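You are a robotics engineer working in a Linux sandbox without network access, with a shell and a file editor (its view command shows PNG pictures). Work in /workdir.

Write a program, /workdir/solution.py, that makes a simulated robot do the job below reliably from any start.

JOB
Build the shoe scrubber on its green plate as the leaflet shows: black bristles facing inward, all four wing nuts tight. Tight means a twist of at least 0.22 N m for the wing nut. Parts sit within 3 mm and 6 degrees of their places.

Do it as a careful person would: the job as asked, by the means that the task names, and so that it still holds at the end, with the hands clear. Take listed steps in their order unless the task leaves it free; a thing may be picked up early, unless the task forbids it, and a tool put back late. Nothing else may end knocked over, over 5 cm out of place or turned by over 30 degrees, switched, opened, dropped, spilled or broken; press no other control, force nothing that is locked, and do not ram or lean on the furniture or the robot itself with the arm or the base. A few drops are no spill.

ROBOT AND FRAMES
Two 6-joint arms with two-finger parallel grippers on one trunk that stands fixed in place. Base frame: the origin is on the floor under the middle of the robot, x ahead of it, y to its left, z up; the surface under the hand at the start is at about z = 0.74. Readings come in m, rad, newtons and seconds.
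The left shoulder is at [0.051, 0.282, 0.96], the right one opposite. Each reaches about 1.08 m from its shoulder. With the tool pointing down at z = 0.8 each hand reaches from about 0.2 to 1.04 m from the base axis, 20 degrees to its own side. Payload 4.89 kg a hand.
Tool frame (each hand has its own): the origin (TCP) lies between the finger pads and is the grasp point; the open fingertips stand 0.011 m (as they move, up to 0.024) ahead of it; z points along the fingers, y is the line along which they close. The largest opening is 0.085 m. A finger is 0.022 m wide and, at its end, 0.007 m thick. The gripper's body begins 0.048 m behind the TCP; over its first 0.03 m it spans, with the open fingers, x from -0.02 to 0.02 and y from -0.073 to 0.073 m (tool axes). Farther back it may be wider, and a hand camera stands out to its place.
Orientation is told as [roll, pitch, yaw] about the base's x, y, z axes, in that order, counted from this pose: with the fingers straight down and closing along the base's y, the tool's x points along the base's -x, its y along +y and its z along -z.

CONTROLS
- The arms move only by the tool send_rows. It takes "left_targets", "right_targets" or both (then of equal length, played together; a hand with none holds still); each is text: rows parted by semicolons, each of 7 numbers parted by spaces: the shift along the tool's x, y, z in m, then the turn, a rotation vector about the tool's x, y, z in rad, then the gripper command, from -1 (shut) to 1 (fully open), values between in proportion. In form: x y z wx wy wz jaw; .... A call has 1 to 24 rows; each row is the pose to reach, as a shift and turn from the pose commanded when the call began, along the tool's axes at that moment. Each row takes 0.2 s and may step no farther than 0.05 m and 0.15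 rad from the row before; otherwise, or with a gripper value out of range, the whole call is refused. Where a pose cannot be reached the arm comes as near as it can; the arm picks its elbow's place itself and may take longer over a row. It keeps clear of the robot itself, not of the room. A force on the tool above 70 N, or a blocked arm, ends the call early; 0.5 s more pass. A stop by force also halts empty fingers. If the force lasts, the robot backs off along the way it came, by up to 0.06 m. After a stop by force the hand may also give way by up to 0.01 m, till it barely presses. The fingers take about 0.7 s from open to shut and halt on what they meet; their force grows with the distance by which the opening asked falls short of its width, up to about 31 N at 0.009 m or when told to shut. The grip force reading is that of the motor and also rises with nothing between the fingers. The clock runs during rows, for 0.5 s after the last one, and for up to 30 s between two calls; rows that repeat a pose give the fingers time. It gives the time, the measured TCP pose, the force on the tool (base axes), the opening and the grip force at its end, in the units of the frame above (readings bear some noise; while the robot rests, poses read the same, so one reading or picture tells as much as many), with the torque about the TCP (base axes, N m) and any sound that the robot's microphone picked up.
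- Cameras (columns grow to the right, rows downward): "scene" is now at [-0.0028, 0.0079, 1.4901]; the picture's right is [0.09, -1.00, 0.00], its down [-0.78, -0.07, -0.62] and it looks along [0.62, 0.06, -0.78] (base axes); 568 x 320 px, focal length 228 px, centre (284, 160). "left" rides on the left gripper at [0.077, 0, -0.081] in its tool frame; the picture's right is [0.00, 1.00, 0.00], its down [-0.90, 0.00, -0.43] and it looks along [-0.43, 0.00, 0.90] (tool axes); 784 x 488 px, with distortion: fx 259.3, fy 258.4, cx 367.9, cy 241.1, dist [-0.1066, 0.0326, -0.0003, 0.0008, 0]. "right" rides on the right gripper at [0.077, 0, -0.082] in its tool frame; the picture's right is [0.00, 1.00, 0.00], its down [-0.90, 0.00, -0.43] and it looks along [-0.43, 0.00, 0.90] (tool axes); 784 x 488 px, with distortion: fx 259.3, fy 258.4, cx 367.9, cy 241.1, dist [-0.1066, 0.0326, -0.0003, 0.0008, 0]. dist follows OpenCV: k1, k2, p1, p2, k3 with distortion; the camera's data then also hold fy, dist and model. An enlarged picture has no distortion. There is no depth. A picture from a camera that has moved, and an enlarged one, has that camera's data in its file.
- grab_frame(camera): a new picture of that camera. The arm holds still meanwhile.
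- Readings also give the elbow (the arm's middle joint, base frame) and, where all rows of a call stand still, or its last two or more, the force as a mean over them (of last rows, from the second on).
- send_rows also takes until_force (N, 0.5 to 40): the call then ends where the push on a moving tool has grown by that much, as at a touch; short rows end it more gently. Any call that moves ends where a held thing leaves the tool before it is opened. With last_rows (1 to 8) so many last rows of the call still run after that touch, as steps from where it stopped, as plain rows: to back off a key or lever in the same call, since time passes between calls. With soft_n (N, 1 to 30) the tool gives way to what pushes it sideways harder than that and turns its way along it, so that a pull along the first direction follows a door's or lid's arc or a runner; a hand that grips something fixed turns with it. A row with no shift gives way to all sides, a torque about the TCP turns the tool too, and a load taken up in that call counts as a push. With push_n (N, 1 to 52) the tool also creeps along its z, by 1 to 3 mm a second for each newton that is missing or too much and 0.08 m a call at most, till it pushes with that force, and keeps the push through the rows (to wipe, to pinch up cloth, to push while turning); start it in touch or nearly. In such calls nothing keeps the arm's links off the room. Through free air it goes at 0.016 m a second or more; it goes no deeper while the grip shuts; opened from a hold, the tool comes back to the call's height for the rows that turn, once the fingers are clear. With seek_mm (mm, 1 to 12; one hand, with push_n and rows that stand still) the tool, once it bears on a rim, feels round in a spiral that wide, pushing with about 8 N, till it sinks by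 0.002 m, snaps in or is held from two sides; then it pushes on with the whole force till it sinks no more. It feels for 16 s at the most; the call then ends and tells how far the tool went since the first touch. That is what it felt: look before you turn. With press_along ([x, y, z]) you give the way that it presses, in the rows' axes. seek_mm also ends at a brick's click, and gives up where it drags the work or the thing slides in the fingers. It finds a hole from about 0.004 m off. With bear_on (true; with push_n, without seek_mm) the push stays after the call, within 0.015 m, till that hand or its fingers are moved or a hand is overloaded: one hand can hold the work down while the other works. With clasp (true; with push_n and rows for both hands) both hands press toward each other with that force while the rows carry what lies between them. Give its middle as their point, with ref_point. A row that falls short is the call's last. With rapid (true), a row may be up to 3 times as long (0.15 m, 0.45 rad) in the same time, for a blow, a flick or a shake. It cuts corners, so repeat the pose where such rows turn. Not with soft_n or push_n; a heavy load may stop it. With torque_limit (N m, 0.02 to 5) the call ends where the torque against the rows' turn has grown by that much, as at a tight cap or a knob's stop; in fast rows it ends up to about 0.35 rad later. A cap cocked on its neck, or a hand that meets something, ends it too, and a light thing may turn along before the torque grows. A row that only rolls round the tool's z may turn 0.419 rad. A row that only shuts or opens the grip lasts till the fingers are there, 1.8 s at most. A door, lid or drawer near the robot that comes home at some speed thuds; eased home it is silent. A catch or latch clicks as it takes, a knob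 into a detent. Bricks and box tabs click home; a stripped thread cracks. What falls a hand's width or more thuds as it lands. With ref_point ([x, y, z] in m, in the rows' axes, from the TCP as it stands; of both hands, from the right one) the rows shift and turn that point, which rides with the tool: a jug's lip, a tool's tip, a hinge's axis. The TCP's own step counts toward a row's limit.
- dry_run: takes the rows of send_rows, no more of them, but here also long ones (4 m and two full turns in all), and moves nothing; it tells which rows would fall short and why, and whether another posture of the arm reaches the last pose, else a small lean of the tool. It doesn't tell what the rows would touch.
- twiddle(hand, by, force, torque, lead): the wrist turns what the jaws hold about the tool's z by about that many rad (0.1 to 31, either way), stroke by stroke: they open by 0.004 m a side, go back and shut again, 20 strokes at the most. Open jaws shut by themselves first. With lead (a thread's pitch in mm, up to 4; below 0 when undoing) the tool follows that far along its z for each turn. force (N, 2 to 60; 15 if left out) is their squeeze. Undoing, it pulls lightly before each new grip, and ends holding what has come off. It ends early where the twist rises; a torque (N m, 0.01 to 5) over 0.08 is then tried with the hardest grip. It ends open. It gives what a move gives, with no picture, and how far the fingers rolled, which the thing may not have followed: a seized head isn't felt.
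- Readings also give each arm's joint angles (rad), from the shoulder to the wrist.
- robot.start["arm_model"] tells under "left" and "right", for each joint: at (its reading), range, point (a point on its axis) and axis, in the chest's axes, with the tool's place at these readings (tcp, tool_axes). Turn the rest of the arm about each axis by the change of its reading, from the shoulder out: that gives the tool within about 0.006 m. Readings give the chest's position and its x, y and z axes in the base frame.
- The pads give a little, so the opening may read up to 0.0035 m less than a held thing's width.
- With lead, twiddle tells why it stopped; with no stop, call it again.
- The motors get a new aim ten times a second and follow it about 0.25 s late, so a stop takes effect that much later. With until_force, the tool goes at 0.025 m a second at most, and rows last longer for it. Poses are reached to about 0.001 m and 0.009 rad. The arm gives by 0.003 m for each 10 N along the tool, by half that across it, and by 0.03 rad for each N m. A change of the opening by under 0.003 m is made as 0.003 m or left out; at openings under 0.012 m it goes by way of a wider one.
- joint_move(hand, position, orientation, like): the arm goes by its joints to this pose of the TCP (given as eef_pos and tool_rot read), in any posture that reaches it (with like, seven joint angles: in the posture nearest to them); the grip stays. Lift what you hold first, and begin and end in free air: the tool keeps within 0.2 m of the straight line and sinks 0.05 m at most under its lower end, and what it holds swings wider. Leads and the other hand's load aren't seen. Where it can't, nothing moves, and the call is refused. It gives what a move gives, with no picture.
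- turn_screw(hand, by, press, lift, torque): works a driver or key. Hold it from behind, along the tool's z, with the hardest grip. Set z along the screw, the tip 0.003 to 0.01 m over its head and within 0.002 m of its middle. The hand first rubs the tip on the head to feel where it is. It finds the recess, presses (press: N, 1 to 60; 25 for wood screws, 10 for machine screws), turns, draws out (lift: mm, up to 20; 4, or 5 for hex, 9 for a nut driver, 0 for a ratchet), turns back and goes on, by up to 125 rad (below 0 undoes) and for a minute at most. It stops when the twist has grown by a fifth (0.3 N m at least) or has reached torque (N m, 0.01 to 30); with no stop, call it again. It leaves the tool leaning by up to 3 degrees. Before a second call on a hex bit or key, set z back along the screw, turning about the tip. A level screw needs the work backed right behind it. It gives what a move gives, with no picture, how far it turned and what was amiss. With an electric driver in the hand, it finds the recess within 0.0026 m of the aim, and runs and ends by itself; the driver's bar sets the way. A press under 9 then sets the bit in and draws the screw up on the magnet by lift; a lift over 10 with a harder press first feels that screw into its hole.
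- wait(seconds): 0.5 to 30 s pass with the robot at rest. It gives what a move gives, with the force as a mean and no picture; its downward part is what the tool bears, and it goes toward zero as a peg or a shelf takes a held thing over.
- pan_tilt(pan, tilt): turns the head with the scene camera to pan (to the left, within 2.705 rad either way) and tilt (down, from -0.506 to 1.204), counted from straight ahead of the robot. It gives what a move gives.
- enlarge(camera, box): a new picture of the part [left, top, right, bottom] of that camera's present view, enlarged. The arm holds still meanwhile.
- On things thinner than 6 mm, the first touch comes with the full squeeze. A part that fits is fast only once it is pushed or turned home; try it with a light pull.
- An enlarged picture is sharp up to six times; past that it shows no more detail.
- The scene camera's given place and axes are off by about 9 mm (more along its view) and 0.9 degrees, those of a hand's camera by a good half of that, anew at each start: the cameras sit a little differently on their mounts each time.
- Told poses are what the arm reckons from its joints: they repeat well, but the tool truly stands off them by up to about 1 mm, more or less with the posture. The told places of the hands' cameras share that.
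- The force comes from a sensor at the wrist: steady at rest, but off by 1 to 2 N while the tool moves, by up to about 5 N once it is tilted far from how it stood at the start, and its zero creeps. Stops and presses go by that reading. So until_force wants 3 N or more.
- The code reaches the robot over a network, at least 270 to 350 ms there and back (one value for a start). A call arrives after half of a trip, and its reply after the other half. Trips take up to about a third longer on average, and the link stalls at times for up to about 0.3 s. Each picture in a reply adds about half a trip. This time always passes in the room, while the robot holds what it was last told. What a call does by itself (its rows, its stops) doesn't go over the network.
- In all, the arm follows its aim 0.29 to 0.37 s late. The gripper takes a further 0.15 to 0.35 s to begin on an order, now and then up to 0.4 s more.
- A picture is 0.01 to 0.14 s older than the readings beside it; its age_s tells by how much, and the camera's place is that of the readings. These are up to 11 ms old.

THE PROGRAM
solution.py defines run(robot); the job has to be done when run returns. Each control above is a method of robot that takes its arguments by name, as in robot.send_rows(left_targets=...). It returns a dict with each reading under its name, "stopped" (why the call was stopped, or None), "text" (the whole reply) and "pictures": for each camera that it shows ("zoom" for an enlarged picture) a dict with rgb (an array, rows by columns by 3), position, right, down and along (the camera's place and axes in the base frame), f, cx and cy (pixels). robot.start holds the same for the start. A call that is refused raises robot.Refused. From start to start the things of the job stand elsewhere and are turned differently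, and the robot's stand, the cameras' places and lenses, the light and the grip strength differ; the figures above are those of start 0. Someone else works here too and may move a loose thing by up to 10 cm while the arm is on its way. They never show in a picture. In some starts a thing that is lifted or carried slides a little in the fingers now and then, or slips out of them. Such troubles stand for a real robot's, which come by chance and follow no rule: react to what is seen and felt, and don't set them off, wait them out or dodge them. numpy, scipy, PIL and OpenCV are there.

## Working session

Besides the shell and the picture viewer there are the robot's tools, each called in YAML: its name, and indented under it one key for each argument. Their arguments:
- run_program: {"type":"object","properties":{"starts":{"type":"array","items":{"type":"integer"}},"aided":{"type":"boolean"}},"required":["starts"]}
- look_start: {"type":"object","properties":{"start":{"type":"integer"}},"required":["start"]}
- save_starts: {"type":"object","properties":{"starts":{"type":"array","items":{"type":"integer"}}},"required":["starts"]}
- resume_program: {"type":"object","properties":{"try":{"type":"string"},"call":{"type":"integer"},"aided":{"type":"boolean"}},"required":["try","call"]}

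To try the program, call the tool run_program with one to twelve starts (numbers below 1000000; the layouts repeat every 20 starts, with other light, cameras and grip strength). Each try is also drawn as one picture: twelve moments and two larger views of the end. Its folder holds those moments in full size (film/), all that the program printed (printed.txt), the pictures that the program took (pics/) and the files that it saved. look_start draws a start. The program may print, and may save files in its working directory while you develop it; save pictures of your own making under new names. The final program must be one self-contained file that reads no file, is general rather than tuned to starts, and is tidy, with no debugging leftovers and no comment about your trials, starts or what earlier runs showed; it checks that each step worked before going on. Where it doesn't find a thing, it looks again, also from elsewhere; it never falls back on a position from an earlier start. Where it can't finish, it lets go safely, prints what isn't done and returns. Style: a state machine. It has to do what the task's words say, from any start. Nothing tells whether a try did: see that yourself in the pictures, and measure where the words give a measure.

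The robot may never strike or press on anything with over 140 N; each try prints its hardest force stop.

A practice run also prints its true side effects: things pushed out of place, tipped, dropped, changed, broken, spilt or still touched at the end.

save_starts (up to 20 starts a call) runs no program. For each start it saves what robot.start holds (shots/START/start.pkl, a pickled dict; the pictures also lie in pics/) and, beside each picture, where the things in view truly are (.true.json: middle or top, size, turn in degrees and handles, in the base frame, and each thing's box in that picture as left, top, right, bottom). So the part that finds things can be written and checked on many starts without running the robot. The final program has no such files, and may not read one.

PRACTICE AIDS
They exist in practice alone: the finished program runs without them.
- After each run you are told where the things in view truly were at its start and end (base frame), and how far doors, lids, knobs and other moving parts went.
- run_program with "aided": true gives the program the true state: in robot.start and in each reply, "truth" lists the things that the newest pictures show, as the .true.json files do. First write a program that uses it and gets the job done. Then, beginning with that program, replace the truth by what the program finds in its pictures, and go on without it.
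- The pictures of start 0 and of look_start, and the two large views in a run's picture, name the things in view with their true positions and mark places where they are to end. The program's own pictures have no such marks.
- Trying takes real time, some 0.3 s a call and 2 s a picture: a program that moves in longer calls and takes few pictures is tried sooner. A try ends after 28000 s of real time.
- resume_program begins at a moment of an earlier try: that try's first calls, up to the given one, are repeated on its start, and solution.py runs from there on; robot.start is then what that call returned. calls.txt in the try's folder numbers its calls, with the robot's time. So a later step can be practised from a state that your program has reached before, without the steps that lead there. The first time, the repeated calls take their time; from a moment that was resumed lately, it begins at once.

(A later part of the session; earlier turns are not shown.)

```bash
cd /workdir && ls && ls dev runs && wc -l dev/*.py && cat dev/p1_shapes.py
```

```text
dev
lay.py
pics
runs
shots
solution.py
start0
dev:
base0.py
cal1.py
cal_left.npy
cal_right.npy
mont.py
off.py
p1_shapes.py
p2_vision.py
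p3_arm.py
rect.py
t1.py
x_survey.py

runs:
001_start0
003_start0
004_start0
005_start0
006_start0
007_start0
008_start0
008_start7
   67 dev/base0.py
   31 dev/cal1.py
   14 dev/mont.py
   33 dev/off.py
  240 dev/p1_shapes.py
  153 dev/p2_vision.py
  137 dev/p3_arm.py
   31 dev/rect.py
    8 dev/t1.py
   56 dev/x_survey.py
  770 total
"""Builds the shoe scrubber: red brushes, scraper bars, sleeves, side brushes, wing nuts.

Poses are 4 x 4 matrices in the base frame, lengths are metres (shapes are drawn in mm).
"""
from functools import lru_cache

import cv2
import numpy as np
from scipy.optimize import least_squares
from scipy.spatial.transform import Rotation

MM = 0.001
PI = np.pi
X, Y, Z = np.eye(3)


# ---------------------------------------------------------------- poses

def frame(rotation=np.eye(3), place=(0, 0, 0)):
    pose = np.eye(4)
    pose[:3, :3], pose[:3, 3] = rotation, place
    return pose


def shift(*place):
    return frame(place=np.ravel(place))


def turn(vector):
    return frame(Rotation.from_rotvec(vector).as_matrix())


def apply(pose, points):
    return np.asarray(points) @ pose[:3, :3].T + pose[:3, 3]


def inverse(pose):
    return frame(pose[:3, :3].T, -pose[:3, :3].T @ pose[:3, 3])


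def twist(pose):
    """Shift and rotation vector of a pose, as six numbers."""
    return np.r_[pose[:3, 3], Rotation.from_matrix(pose[:3, :3]).as_rotvec()]


def untwist(six):
    return shift(six[:3]) @ turn(six[3:])


def gap(a, b):
    """Distance and angle between two poses."""
    six = twist(inverse(a) @ b)
    return np.linalg.norm(six[:3]), np.linalg.norm(six[3:])


def unit(v):
    return v / np.maximum(np.linalg.norm(v, axis=-1, keepdims=True), 1e-12)


def grid(*axes):
    return np.stack(np.meshgrid(*axes, indexing='ij'), -1).reshape(-1, len(axes))


DOWN = frame(np.diag([-1.0, 1.0, -1.0]))


# ---------------------------------------------------------------- shapes

class Prism:
    """A convex outline (mm, anticlockwise) drawn out from z0 to z1."""

    def __init__(self, outline, z0, z1, colour=None, pose=np.eye(4), smooth=False, sharpness=1.0):
        self.outline = np.array(outline, float) * MM
        self.z0, self.z1, self.pose = z0 * MM, z1 * MM, pose
        self.colour, self.smooth, self.sharpness = colour, smooth, sharpness
        count = len(self.outline)
        low, high = (np.c_[self.outline, np.full(count, z)] for z in (self.z0, self.z1))
        self.low, self.high = apply(pose, low), apply(pose, high)
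        sides = np.cross(unit(np.roll(low, -1, 0) - low), Z)
        self.normals = np.vstack([sides, -Z, Z]) @ pose[:3, :3].T
        self.offsets = np.sum(self.normals * np.vstack([self.low, self.low[0], self.high[0]]), 1)

    def edges(self, step):
        """Rows of point, tangent, both faces' normals, smooth flag and weight."""
        rows, count = [], len(self.outline)
        for i in range(count):
            j = (i + 1) % count
            for a, b, face, smooth in ((self.low[i], self.low[j], count, False),
                                       (self.high[i], self.high[j], count + 1, False),
                                       (self.low[j], self.high[j], j, self.smooth)):
                n = max(1, round(np.linalg.norm(b - a) / step))
                for k in range(n):
                    rows.append(np.r_[a + (b - a) * (k + 0.5) / n, unit(b - a), self.normals[i],
                                      self.normals[face], smooth, self.sharpness])
        return np.array(rows)

    def faces(self, step):
        """Rows of point and normal, spread over the surface."""
        rows, count = [], len(self.outline)

        def spread(a, b):
            n = max(1, round(np.max(np.abs(b - a)) / step))
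            return a + np.multiply.outer((np.arange(n) + 0.5) / n, b - a)
        for i in range(count):
            for p in spread(self.outline[i], self.outline[(i + 1) % count]):
                rows += [np.r_[apply(self.pose, np.r_[p, z]), self.normals[i]]
                         for z in spread(self.z0, self.z1)]
        for p in grid(*map(spread, self.outline.min(0), self.outline.max(0))):
            for z, face in ((self.z0, count), (self.z1, count + 1)):
                point = apply(self.pose, np.r_[p, z])
                if np.all(self.normals @ point - self.offsets < 1e-6):
                    rows.append(np.r_[point, self.normals[face]])
        return np.array(rows)

    def span(self, origins, ways, shrink=0.0):
        """Where the lines origin + t * way enter and leave the prism."""
        rate = ways @ self.normals.T
        rate = np.where(np.abs(rate) < 1e-9, 1e-9, rate)
        t = (self.offsets - shrink - origins @ self.normals.T) / rate
        return np.where(rate < 0, t, -np.inf).max(1), np.where(rate > 0, t, np.inf).min(1)


def box(x0, x1, y0, y1, z0, z1, colour=None, **more):
    return Prism([(x0, y0), (x1, y0), (x1, y1), (x0, y1)], z0, z1, colour, **more)


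def rod(x, y, radius, z0, z1, colour=None, sides=24, **more):
    angles = np.arange(sides) * 2 * PI / sides
    radius = radius * 2 / (1 + np.cos(PI / sides))
    outline = np.c_[x + radius * np.cos(angles), y + radius * np.sin(angles)]
    return Prism(outline, z0, z1, colour, smooth=True, **more)


def ring(x, y, z, radius, facing=1, weight=1.0, count=20):
    """Edge rows of a circle (mm) that lies in a face, such as a hole's rim."""
    angles = (np.arange(count) + 0.5) * 2 * PI / count
    out = np.c_[np.cos(angles), np.sin(angles), np.zeros(count)]
    tail = np.tile(np.r_[facing * Z, facing * Z, 0, weight], (count, 1))
    return np.c_[(np.array([x, y, z]) + radius * out) * MM, np.cross(Z, out), tail]


class Shape:
    """A rigid thing made of prisms, with sample points on its edges and faces."""

    def __init__(self, prisms, rings=(), step=4 * MM):
        self.prisms = prisms
        self.corners = np.vstack([np.vstack([p.low, p.high]) for p in prisms])
        self.middle = (self.corners.min(0) + self.corners.max(0)) / 2
        self.radius = np.linalg.norm(self.corners - self.middle, axis=1).max()
        self.edges = np.vstack([p.edges(step) for p in prisms] + list(rings))
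        faces = [p.faces(1.5 * step) for p in prisms]
        self.faces = np.vstack(faces)
        self.colours = np.concatenate([[p.colour] * len(f) for p, f in zip(prisms, faces)])

    def hides(self, points, eye):
        """Which points this shape hides from the eye (all in the shape's frame)."""
        hidden = np.zeros(len(points), bool)
        ways = unit(eye - points)
        near = np.linalg.norm(np.cross(self.middle - points, ways), axis=1) < self.radius
        if near.any():
            points, ways = points[near], ways[near]
            reach = np.linalg.norm(eye - points, axis=1)
            for prism in self.prisms:
                enter, leave = prism.span(points, ways, 0.15 * MM)
                hidden[near] |= (enter < leave) & (leave > 0) & (enter < reach)
        return hidden


UPRIGHT = turn(X * PI / 2)      # makes a prism's outline stand in the x-z plane
ACROSS = frame(np.array([Y, Z, X]).T)      # the same for the y-z plane
STUDS = [(x, y) for x in (-93, 93) for y in (-83, 83)]
PINS = [(x, y) for x in (0, -50, 50) for y in (-83, 83)]
PLATE_TOP, PIN_TOP, COLLAR_TOP, STUD_TOP = 10, 17, 18, 98
WING = [(6.3, 3.0), (12, 4.5), (19.5, 12.8), (19.5, 19), (17, 21.7), (12, 21.5), (6.3, 11.5)]


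def plate_outline():
    arc = np.linspace(0, PI / 2, 5)
    return [(sx * 110 + 10 * np.cos(a + k * PI / 2), sy * 98 + 10 * np.sin(a + k * PI / 2))
            for k, (sx, sy) in enumerate(((1, 1), (-1, 1), (-1, -1), (1, -1))) for a in arc]


SHAPES = {
    'plate': Shape(
        [Prism(plate_outline(), 0, PLATE_TOP, 'green', smooth=True, sharpness=0.3)]
        + [rod(x, y, 11, PLATE_TOP, COLLAR_TOP, 'green', 16, sharpness=0.3) for x, y in STUDS]
        + [rod(x, y, 4, COLLAR_TOP, STUD_TOP - 2.5, 'steel', 16, sharpness=0.6) for x, y in STUDS]
        + [rod(x, y, 4, PLATE_TOP, PIN_TOP - 2, 'steel', 12, sharpness=0.1) for x, y in PINS],
        [ring(x, y, STUD_TOP, 3) for x, y in STUDS] + [ring(x, y, PIN_TOP, 2.8) for x, y in PINS],
        step=8 * MM),
    'red brush': Shape(
        [box(-71, 71, -16, 16, 0, 18, 'wood'), box(-96, -71, -16, 16, 0, 8, 'wood'),
         box(71, 96, -16, 16, 0, 8, 'wood'), box(-66, 66, -13.5, 13.5, 18, 40, 'red', sharpness=0.1)],
        [ring(x, 0, z, 4.8, facing) for x in (-83, 83) for z, facing in ((8, 1), (0, -1))]),
    'scraper bar': Shape(
        [box(-106, 106, -10, 10, 0, 4, 'steel'), box(-45, 45, -2, 2, 4, 34, 'steel')],
        [ring(x, 0, z, 5.1, facing) for x in (-93, 93) for z, facing in ((4, 1), (0, -1))]),
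    'sleeve': Shape(
        [rod(0, 0, 9.5, 0, 30, 'black', 32)],
        [ring(0, 0, z, 5.3, facing, 0.5) for z, facing in ((30, 1), (0, -1))], step=2 * MM),
    'side brush': Shape(
        [box(-100, 100, -13, 13, 0, 30, 'wood'), box(-66, 66, 13, 40, 3, 27, 'black', sharpness=0.1)],
        [ring(x, 0, z, 4.8, facing) for x in (-83, 83) for z, facing in ((30, 1), (0, -1))]),
    'wing nut': Shape(
        [rod(0, 0, 8, 0, 11.5, 'brass', 32)]
        + [Prism(WING, -1.7, 1.7, 'brass', turn(Z * a) @ UPRIGHT) for a in (0, PI)],
        [ring(0, 0, z, 4.6, facing, 0.5) for z, facing in ((11.5, 1), (0, -1))], step=1.5 * MM),
}


def fingertip(width):
    """How far the fingertips stand ahead of the TCP at this opening."""
    return np.sqrt(0.0575 ** 2 - (width / 2 - 0.0055) ** 2) - 0.033


@lru_cache(maxsize=None)
def gripper(opening):
    """Prisms of the fingers and of the rest of the hand at this opening (whole mm)."""
    half, tip = opening / 2, fingertip(opening * MM) / MM
    pad = [(-11, tip - 37.5), (11, tip - 37.5), (11, tip - 3), (8, tip), (-8, tip), (-11, tip - 3)]
    elbow = (66 + half / 10, -60 - 0.7 * half)
    link = [(half, tip - 39), (min(half, 10), -75), (elbow[0], elbow[1] - 8), elbow,
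            (half + 33, tip - 43), (half + 14, tip - 37)]
    link = cv2.convexHull(np.float32(link))[:, 0]
    fingers, hand = [], []
    for side in (np.eye(4), turn(Z * PI)):
        fingers.append(Prism(pad, -half - 7, -half, pose=side @ UPRIGHT))
        fingers.append(box(-7, 7, half + 7, half + 14, tip - 38, tip - 6, pose=side))
        hand.append(Prism(link, -17, 17, pose=side @ ACROSS))
    camera = [(65, -93), (75, -115), (100, -103), (90, -81)]
    hand += [box(-20, 20, -36, 36, -100, -47), rod(0, 0, 39, -200, -99, sides=12),
             box(-54, -30, -15, 15, -119, -81), Prism(camera, -14, 14, pose=UPRIGHT)]
    return fingers, hand


@lru_cache(maxsize=None)
def gripper_outline(opening):
    """The part of the hand that stands in its own camera's picture."""
    fingers, hand = gripper(opening)
    return Shape(fingers + hand[:3], step=0.1)
```

```bash
cd /workdir && cat dev/p2_vision.py dev/p3_arm.py dev/x_survey.py
```

```text
# ---------------------------------------------------------------- pictures

def told_pose(picture):
    u, _, v = np.linalg.svd(np.array([picture['right'], picture['down'], picture['along']]).T)
    return frame(u @ v, picture['position'])


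class Camera:
    """A camera with the correction of its place, which calibration finds."""

    def __init__(self, robot, name):
        self.robot, self.name = robot, name
        self.lens = robot.start['pictures'][name]
        self.fix = np.eye(4)

    def pixels(self, pose, points):
        """Where points lie in the camera's plain, distorted picture."""
        local = apply(inverse(pose), points)
        flat = local[:, :2] / np.maximum(local[:, 2:], 0.02)
        squared = np.minimum(np.sum(flat ** 2, 1, keepdims=True), 4)
        k1, k2 = self.lens.get('dist', (0, 0))[:2]
        flat = flat * (1 + k1 * squared + k2 * squared ** 2)
        return flat * (self.lens['f'], self.lens.get('fy', self.lens['f'])) + (self.lens['cx'], self.lens['cy'])

    def enlarge(self, told, points, margin):
        size = np.array(self.lens['rgb'].shape[1::-1], float)
        padded = (np.reshape(points, (-1, 1, 3)) + margin * np.vstack([np.eye(3), -np.eye(3)])).reshape(-1, 3)
        pixels = np.clip(self.pixels(told @ self.fix, padded), 0, size)
        low, high = pixels.min(0), pixels.max(0)
        half = size / 2 * max(np.max((high - low) / size), 1 / 6)
        middle = np.clip((low + high) / 2, half, size - half)
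        area = [int(round(v)) for v in (*(middle - half), *(middle + half))]
        return Shot(self.robot.enlarge(camera=self.name, box=area)['pictures']['zoom'], self)


class Shot:
    """An undistorted picture with the pose of its camera."""

    def __init__(self, picture, camera):
        self.rgb = np.float32(picture['rgb'])
        self.size = np.array(self.rgb.shape[1::-1])
        self.camera, self.told = camera, told_pose(picture)
        self.f, self.centre = picture['f'], np.array([picture['cx'], picture['cy']]) - 0.5
        self.screens = []

    @property
    def pose(self):
        return self.told @ self.camera.fix

    def project(self, points):
        pose = self.pose
        local = (points - pose[:3, 3]) @ pose[:3, :3]
        return self.f * local[..., :2] / np.maximum(local[..., 2:], 1e-3) + self.centre

    def on_level(self, pixels, z):
        """The points at height z that these pixels show."""
        pose = self.pose
        rays = np.c_[(pixels - self.centre) / self.f, np.ones(len(pixels))] @ pose[:3, :3].T
        return pose[:3, 3] + rays * ((z - pose[2, 3]) / np.minimum(rays[:, 2:], -1e-3))

    def holds(self, pixels, border=3):
        return np.all((pixels >= border) & (pixels < self.size - 1 - border), -1)

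    def sees(self, points, screens=()):
        """Which points are in the picture and not behind the hand or the given things."""
        seen = self.holds(self.project(points))
        for shape, pose in (*self.screens, *screens):
            back = inverse(pose)
            seen[seen] = ~shape.hides(apply(back, points[seen]), apply(back, self.pose[:3, 3]))
        return seen


def sample(image, pixels):
    pixels = np.float32(pixels)
    return cv2.remap(image, pixels[..., 0], pixels[..., 1], cv2.INTER_LINEAR, borderMode=cv2.BORDER_REPLICATE)


def green_patch(shot, z):
    """Middle, sides and turn of the largest green area, taken to lie at height z."""
    red, green, blue = cv2.GaussianBlur(shot.rgb, (0, 0), 1.5).transpose(2, 0, 1) + 4
    mask = np.uint8((green > 1.25 * red) & (green > 1.08 * blue))
    outlines = cv2.findContours(cv2.morphologyEx(mask, cv2.MORPH_OPEN, np.ones((3, 3))),
                                cv2.RETR_EXTERNAL, cv2.CHAIN_APPROX_NONE)[0]
    if not outlines:
        return None
    points = shot.on_level(max(outlines, key=cv2.contourArea)[:, 0], z)
    middle, sides, angle = cv2.minAreaRect(np.float32(points[:, :2]))
    return np.array(middle), np.array(sides), np.radians(angle)


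def disc_response(shot, centre, radius, reach, step):
    """How much like a bright level disc the places round the centre look."""
    count = round((reach + 2 * radius) / step)
    axis = np.arange(-count, count + 1) * step
    points = centre + np.stack([*np.meshgrid(axis, axis), np.zeros((len(axis),) * 2)], -1)
    patch = sample(shot.rgb[..., 0], shot.project(points))
    inner = axis[np.abs(axis) < 1.7 * radius]
    depth = radius - np.hypot(*np.meshgrid(inner, inner))
    kernel = depth * np.exp(-(depth / max(0.0005, 2 * step)) ** 2)
    kernel = np.where(kernel > 0, kernel / kernel[kernel > 0].sum(), -kernel / kernel[kernel < 0].sum())
    keep = np.abs(axis) <= reach
    return cv2.filter2D(patch, -1, np.float32(kernel))[keep][:, keep], points[keep][:, keep] - centre


MARKS = np.array([(x, y, PIN_TOP) for x, y in PINS] + [(x, y, STUD_TOP) for x, y in STUDS]) * MM
MARK_RADII = [2.8 * MM] * len(PINS) + [3 * MM] * len(STUDS)


def find_marks(shot, plate, reach):
    """Pixels of the tops of pins and studs, as (index, pixel, contrast)."""
    marks = apply(plate, MARKS)
    seen = np.flatnonzero(shot.sees(marks))
    if reach > 0.003:
        seen = seen[seen < len(PINS)]
        if len(seen) < 4:
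            return []
        answers = [disc_response(shot, marks[k], MARK_RADII[k], reach, 0.0005) for k in seen]
        total = sum(cv2.dilate(np.sqrt(np.maximum(r, 0)), np.ones((7, 7))) for r, _ in answers)
        total = cv2.blur(total, (7, 7))
        marks = marks + answers[0][1].reshape(-1, 3)[total.argmax()]
    found = []
    for k in seen:
        response, offsets = disc_response(shot, marks[k], MARK_RADII[k], min(reach, 0.003), 0.0001)
        found.append((k, shot.project(marks[k] + offsets.reshape(-1, 3)[response.argmax()]), response.max()))
    return found


def calibrate(camera, shots, plate):
    """Finds the camera's true place from views of the plate; returns the plate's pose and the misfit."""
    start, six, misfit = plate, twist(camera.fix), np.inf
    guess = np.zeros(4)

    def plate_at(v):
        return shift(v[:3]) @ start @ turn(v[3] * Z)
    for reach in (0.02, 0.002, 0.001):
        found = [find_marks(shot, plate, reach) for shot in shots]
        if min(map(len, found)) < 4:
            return plate, np.inf

        def residuals(v):
            camera.fix = untwist(v[:6])
            marks, errors = apply(plate_at(v[6:]), MARKS), [v[:3] / 0.05, v[3:6] / 0.1]
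            for shot, hits in zip(shots, found):
                points = marks[[k for k, _, _ in hits]]
                scale = np.linalg.norm(points - shot.told[:3, 3], axis=1, keepdims=True) / shot.f / MM
                errors.append(((shot.project(points) - [pixel for _, pixel, _ in hits]) * scale).ravel())
            return np.concatenate(errors)
        result = least_squares(residuals, np.r_[six, guess], loss='soft_l1', f_scale=0.3, x_scale=MM)
        six, guess = result.x[:6], result.x[6:]
        plate, misfit = plate_at(guess), np.percentile(np.abs(residuals(result.x)[6:]), 80) * MM
    return plate, misfit


# ---------------------------------------------------------------- arms

FULL_OPENING = 0.0852


class Trouble(Exception):
    """A step did not go as planned; the state machine decides what to do about it."""


class Arm:
    """One arm with its gripper and camera."""

    def __init__(self, robot, name):
        self.robot, self.name = robot, name
        self.side = 1 if name == 'left' else -1
        self.reading = robot.start
        self.aim = self.pose
        self.opening = FULL_OPENING
        self.camera = Camera(robot, name)
        self.mount = inverse(self.pose) @ told_pose(robot.start['pictures'][name])
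        self.measure_links(robot.start['arm_model'][name], robot.start['chest position'])

    def measure_links(self, model, chest):
        point, axis = np.array(model['point']), np.array(model['axis'])
        wrist = point[5] + axis[5] * ((point[6] - point[5]) @ axis[5])
        self.base = point[0] + chest
        self.upper = np.linalg.norm(np.cross(point[3] - point[1], axis[1]))
        self.fore = np.linalg.norm(np.cross(point[4] - point[3], axis[1]))
        self.knuckle = abs((wrist - point[4]) @ axis[5])
        self.offset = (wrist - point[0]) @ axis[1]
        self.tool = np.linalg.norm(model['tcp'] - wrist)
        self.limits = np.array(model['range'])[[0, 1, 3, 4, 5, 6]]

    @property
    def pose(self):
        tilt = Rotation.from_euler('xyz', self.reading[self.name + '_tool_rot']).as_matrix()
        return frame(tilt, self.reading[self.name + '_eef_pos']) @ DOWN

    @property
    def width(self):
        return self.reading[self.name + '_width']

    @property
    def force(self):
        return np.array(self.reading[self.name + '_ft_force'])

    @property
    def torque(self):
        return np.array(self.reading[self.name + '_torque'])

    def solve(self, poses):
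        """Joint angles for a stack of poses, their room to the limits, and points along the arm."""
        place, tool_x, tool_z = poses[:, :3, 3], poses[:, :3, 0], poses[:, :3, 2]
        wrist = place - self.tool * tool_z
        out = wrist - self.base
        away = np.maximum(np.hypot(out[:, 0], out[:, 1]), abs(self.offset) + 1e-6)
        heading = np.arctan2(out[:, 1], out[:, 0]) - np.arcsin(self.offset / away)
        ahead = np.c_[np.cos(heading), np.sin(heading), np.zeros(len(poses))]
        across = np.cross(Z, ahead)
        link = unit(np.cross(tool_z, across))
        end = out - self.knuckle * link
        far, high = np.sum(end * ahead, 1), end[:, 2]
        cosine = (far ** 2 + high ** 2 - self.upper ** 2 - self.fore ** 2) / (2 * self.upper * self.fore)
        elbow = np.arccos(np.clip(cosine, -1, 1))
        shoulder = np.arctan2(far, high) - np.arctan2(self.fore * np.sin(elbow),
                                                      self.upper + self.fore * np.cos(elbow))
        pitch = shoulder + elbow + PI / 2 - np.arctan2(np.sum(link * ahead, 1), link[:, 2])
        swing = PI / 2 + np.arcsin(np.clip(self.side * np.sum(tool_z * across, 1), -1, 1))
        roll = -self.side * np.arctan2(np.sum(np.cross(-link, tool_x) * tool_z, 1), np.sum(-link * tool_x, 1))
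        joints = np.c_[-self.side * heading, shoulder, elbow, pitch, swing, roll]
        room = np.minimum(joints - self.limits[:, 0], self.limits[:, 1] - joints)
        room[:, 2] = np.minimum(elbow - 0.25, self.limits[2, 1] - elbow)
        room[:, 4] = 1.25 - np.abs(swing - PI / 2)
        first = wrist - self.knuckle * link
        bend = self.base + self.upper * (np.sin(shoulder)[:, None] * ahead + np.cos(shoulder)[:, None] * Z)
        second = first - self.offset * across
        points = np.stack([wrist, first, second, (3 * second + bend) / 4, (second + bend) / 2], 1)
        return joints, room.min(1), points

    def attitude(self, joints):
        """The tool's rotation at these joint angles."""
        pan, shoulder, elbow, pitch, swing, roll = joints
        return (turn(-self.side * pan * Z) @ turn((shoulder + elbow - pitch) * Y)
                @ turn(self.side * (swing - PI / 2) * X) @ DOWN @ turn(-self.side * roll * Z))[:3, :3]

    def between(self, start, goal, step=0.035):
        """Poses along a straight line; the wrist turns the way that its joints allow."""
        first, last = self.solve(np.array([start, goal]))[0]
        way = goal[:3, 3] - start[:3, 3]
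        swing = np.abs(last - first)[[0, 4, 5]].sum() + abs((last - first) @ [0, 1, 1, -1, 0, 0])
        count = int(max(np.linalg.norm(way) / step, swing / 0.13 if gap(start, goal)[1] > 0.13 else 0)) + 1
        return [frame(self.attitude(first + (last - first) * k), start[:3, 3] + way * k)
                for k in np.arange(1, count) / count] + [goal]

    def rows(self, poses, openings):
        back = inverse(self.aim)
        return '; '.join(' '.join('%.5f' % v for v in (*twist(back @ pose), 2 * opening / FULL_OPENING - 1))
                         for pose, opening in zip(poses, openings))

    def send(self, poses, openings=None, **options):
        """Plays the poses; returns why the robot stopped early, or None."""
        openings = [self.opening] * len(poses) if openings is None else openings
        for k in range(0, len(poses), 24):
            rows = self.rows(poses[k:k + 24], openings[k:k + 24])
            self.reading = self.robot.send_rows(**{self.name + '_targets': rows}, **options)
            self.aim, self.opening = poses[k:k + 24][-1], openings[k:k + 24][-1]
            distance, angle = gap(self.aim, self.pose)
            astray = distance > 0.005 or angle > 0.03
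            if self.reading['stopped'] or astray:
                self.aim = self.pose
                return self.reading['stopped'] or 'the arm fell short'
        return None

    def can_follow(self, poses):
        """Asks the robot whether the arm can go through these poses without meeting itself."""
        poses = [poses[k] for k in np.unique(np.linspace(0, len(poses) - 1, 24).round().astype(int))]
        reply = self.robot.dry_run(**{self.name + '_targets': self.rows(poses, [self.opening] * len(poses))})
        return 'fall short' not in reply['text']

    def line(self, goal, **options):
        return self.send(self.between(self.aim, goal), **options)

    def set_jaws(self, opening):
        return self.send([self.aim], [opening])

    def shoot(self, points, margin=0.006):
        """An enlarged picture that takes in these points."""
        shot = self.camera.enlarge(self.pose @ self.mount, points, margin)
        shot.screens = [(gripper_outline(round(self.width / MM)), self.pose)]
        return shot

    def viewpoint(self, target, distance, rotation, lean=0.12):
        """The tool pose whose camera sees the target clear of the fingers, from this distance."""
        way = rotation[:3, :3] @ (-np.sin(lean), 0, np.cos(lean))
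        return frame(rotation[:3, :3], target - distance * way - rotation[:3, :3] @ self.mount[:3, 3])


import pickle
def run(robot):
    arms = [Arm(robot, n) for n in ('left', 'right')]
    def park(a):
        top = shift(0, 0, max(0, 1.03 - a.aim[2, 3])) @ a.aim
        print('park', a.send(a.between(a.aim, top) + a.between(top, shift(0.36, a.side * 0.6, 1.05) @ turn(a.side*0.5*Z) @ DOWN)))
    for a in arms: park(a)
    scene = Camera(robot, 'scene')
    sh = Shot(robot.grab_frame(camera='scene')['pictures']['scene'], scene)
    mid, sides, ang = green_patch(sh, 0.75)
    print('scene', mid, sides, ang)
    P = np.r_[mid, 0.74]
    out = {}
    def keep(s): return dict(rgb=np.uint8(s.rgb), told=s.told, f=s.f, centre=s.centre, tool=s.screens[0][1] if s.screens else None, cam=s.camera.name)
    out['scene'] = [keep(sh), keep(scene.enlarge(sh.told, P + grid([-0.3, 0.45], [-0.5, 0.5], [0, 0.25]), 0.0))]
    for a in arms:
        s = a.side
        shots = []
        plate = None
        for rv, yaw, dist in (((0, -0.15, 0), 0, 0.30), ((0, -0.15, 0), 1.4 * s, 0.29), ((-0.4 * s, -0.1, 0), 0, 0.29), ((0, -0.55, 0), 0, 0.29), ((0, -0.15, 0), -1.4 * s, 0.29), ((0.25 * s, -0.25, 0), 0, 0.29)):
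            for extra in (0, 0.15, 0.3):
                T = a.viewpoint(P + 0.04 * Z, dist, turn(np.array(rv) - extra * Y) @ turn(yaw * Z) @ DOWN)
                if a.solve(T[None])[1][0] > 0.05: break
            else:
                print('unreachable', rv, yaw); continue
            r = a.line(T)
            q = np.array(a.reading[a.name + '_joint angles'])[[0, 1, 3, 4, 5, 6]]
            print(r, extra, np.round(a.solve(T[None])[0][0] - q, 3), np.round(twist(inverse(T) @ a.pose) * 1000, 1))
            if plate is None:
                sh = a.shoot(P + grid([-0.14, 0.14], [-0.14, 0.14], [0]), 0.0)
                mid, sides, ang = green_patch(sh, 0.75)
                print('hand', mid, sides, ang)
                best = []
                for k in (0, 1):
                    pl = shift(*mid, 0.74) @ turn((ang + k * PI / 2) * Z)
                    best.append((sum(c for _, _, c in find_marks(sh, pl, 0.02)), k, pl))
                print([b[0] for b in best])
                plate = max(best, key=lambda b: b[0])[2]; P = plate[:3, 3]
            shots.append(a.shoot(apply(plate, MARKS), 0.018))
        pl, mis = calibrate(a.camera, shots, plate)
        print(a.name, 'fix', np.round(twist(a.camera.fix) * 1000, 2), 'plate', np.round(twist(pl), 4), 'misfit', mis * 1000)
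        out[a.name] = dict(fix=a.camera.fix, plate=pl, plate0=plate, cal=[keep(x) for x in shots], mount=a.mount)
        out[a.name]['fingers'] = keep(a.shoot(apply(a.pose, grid([-0.011, 0.011], [-0.05, 0.05], [0.011, -0.027])), 0.003))
        sv = []
        for dx, dy in ((-0.22, 0.0), (0.03, 0.1), (0.03, 0.32), (-0.2, 0.32)):
            for pitch in (0, 0.15, 0.3):
                c = P + (dx, dy * s, 0)
                T = a.viewpoint(c, 0.40, turn(-pitch * Y) @ DOWN)
                if a.solve(T[None])[1][0] > 0.05: break
            print('survey', pitch, a.line(T))
            sv.append(keep(a.shoot(c + grid([-0.16, 0.2], [-0.22, 0.22], [0]), 0.0)))
        out[a.name]['survey'] = sv
        park(a)
    pickle.dump(out, open('data.pkl', 'wb'))
```

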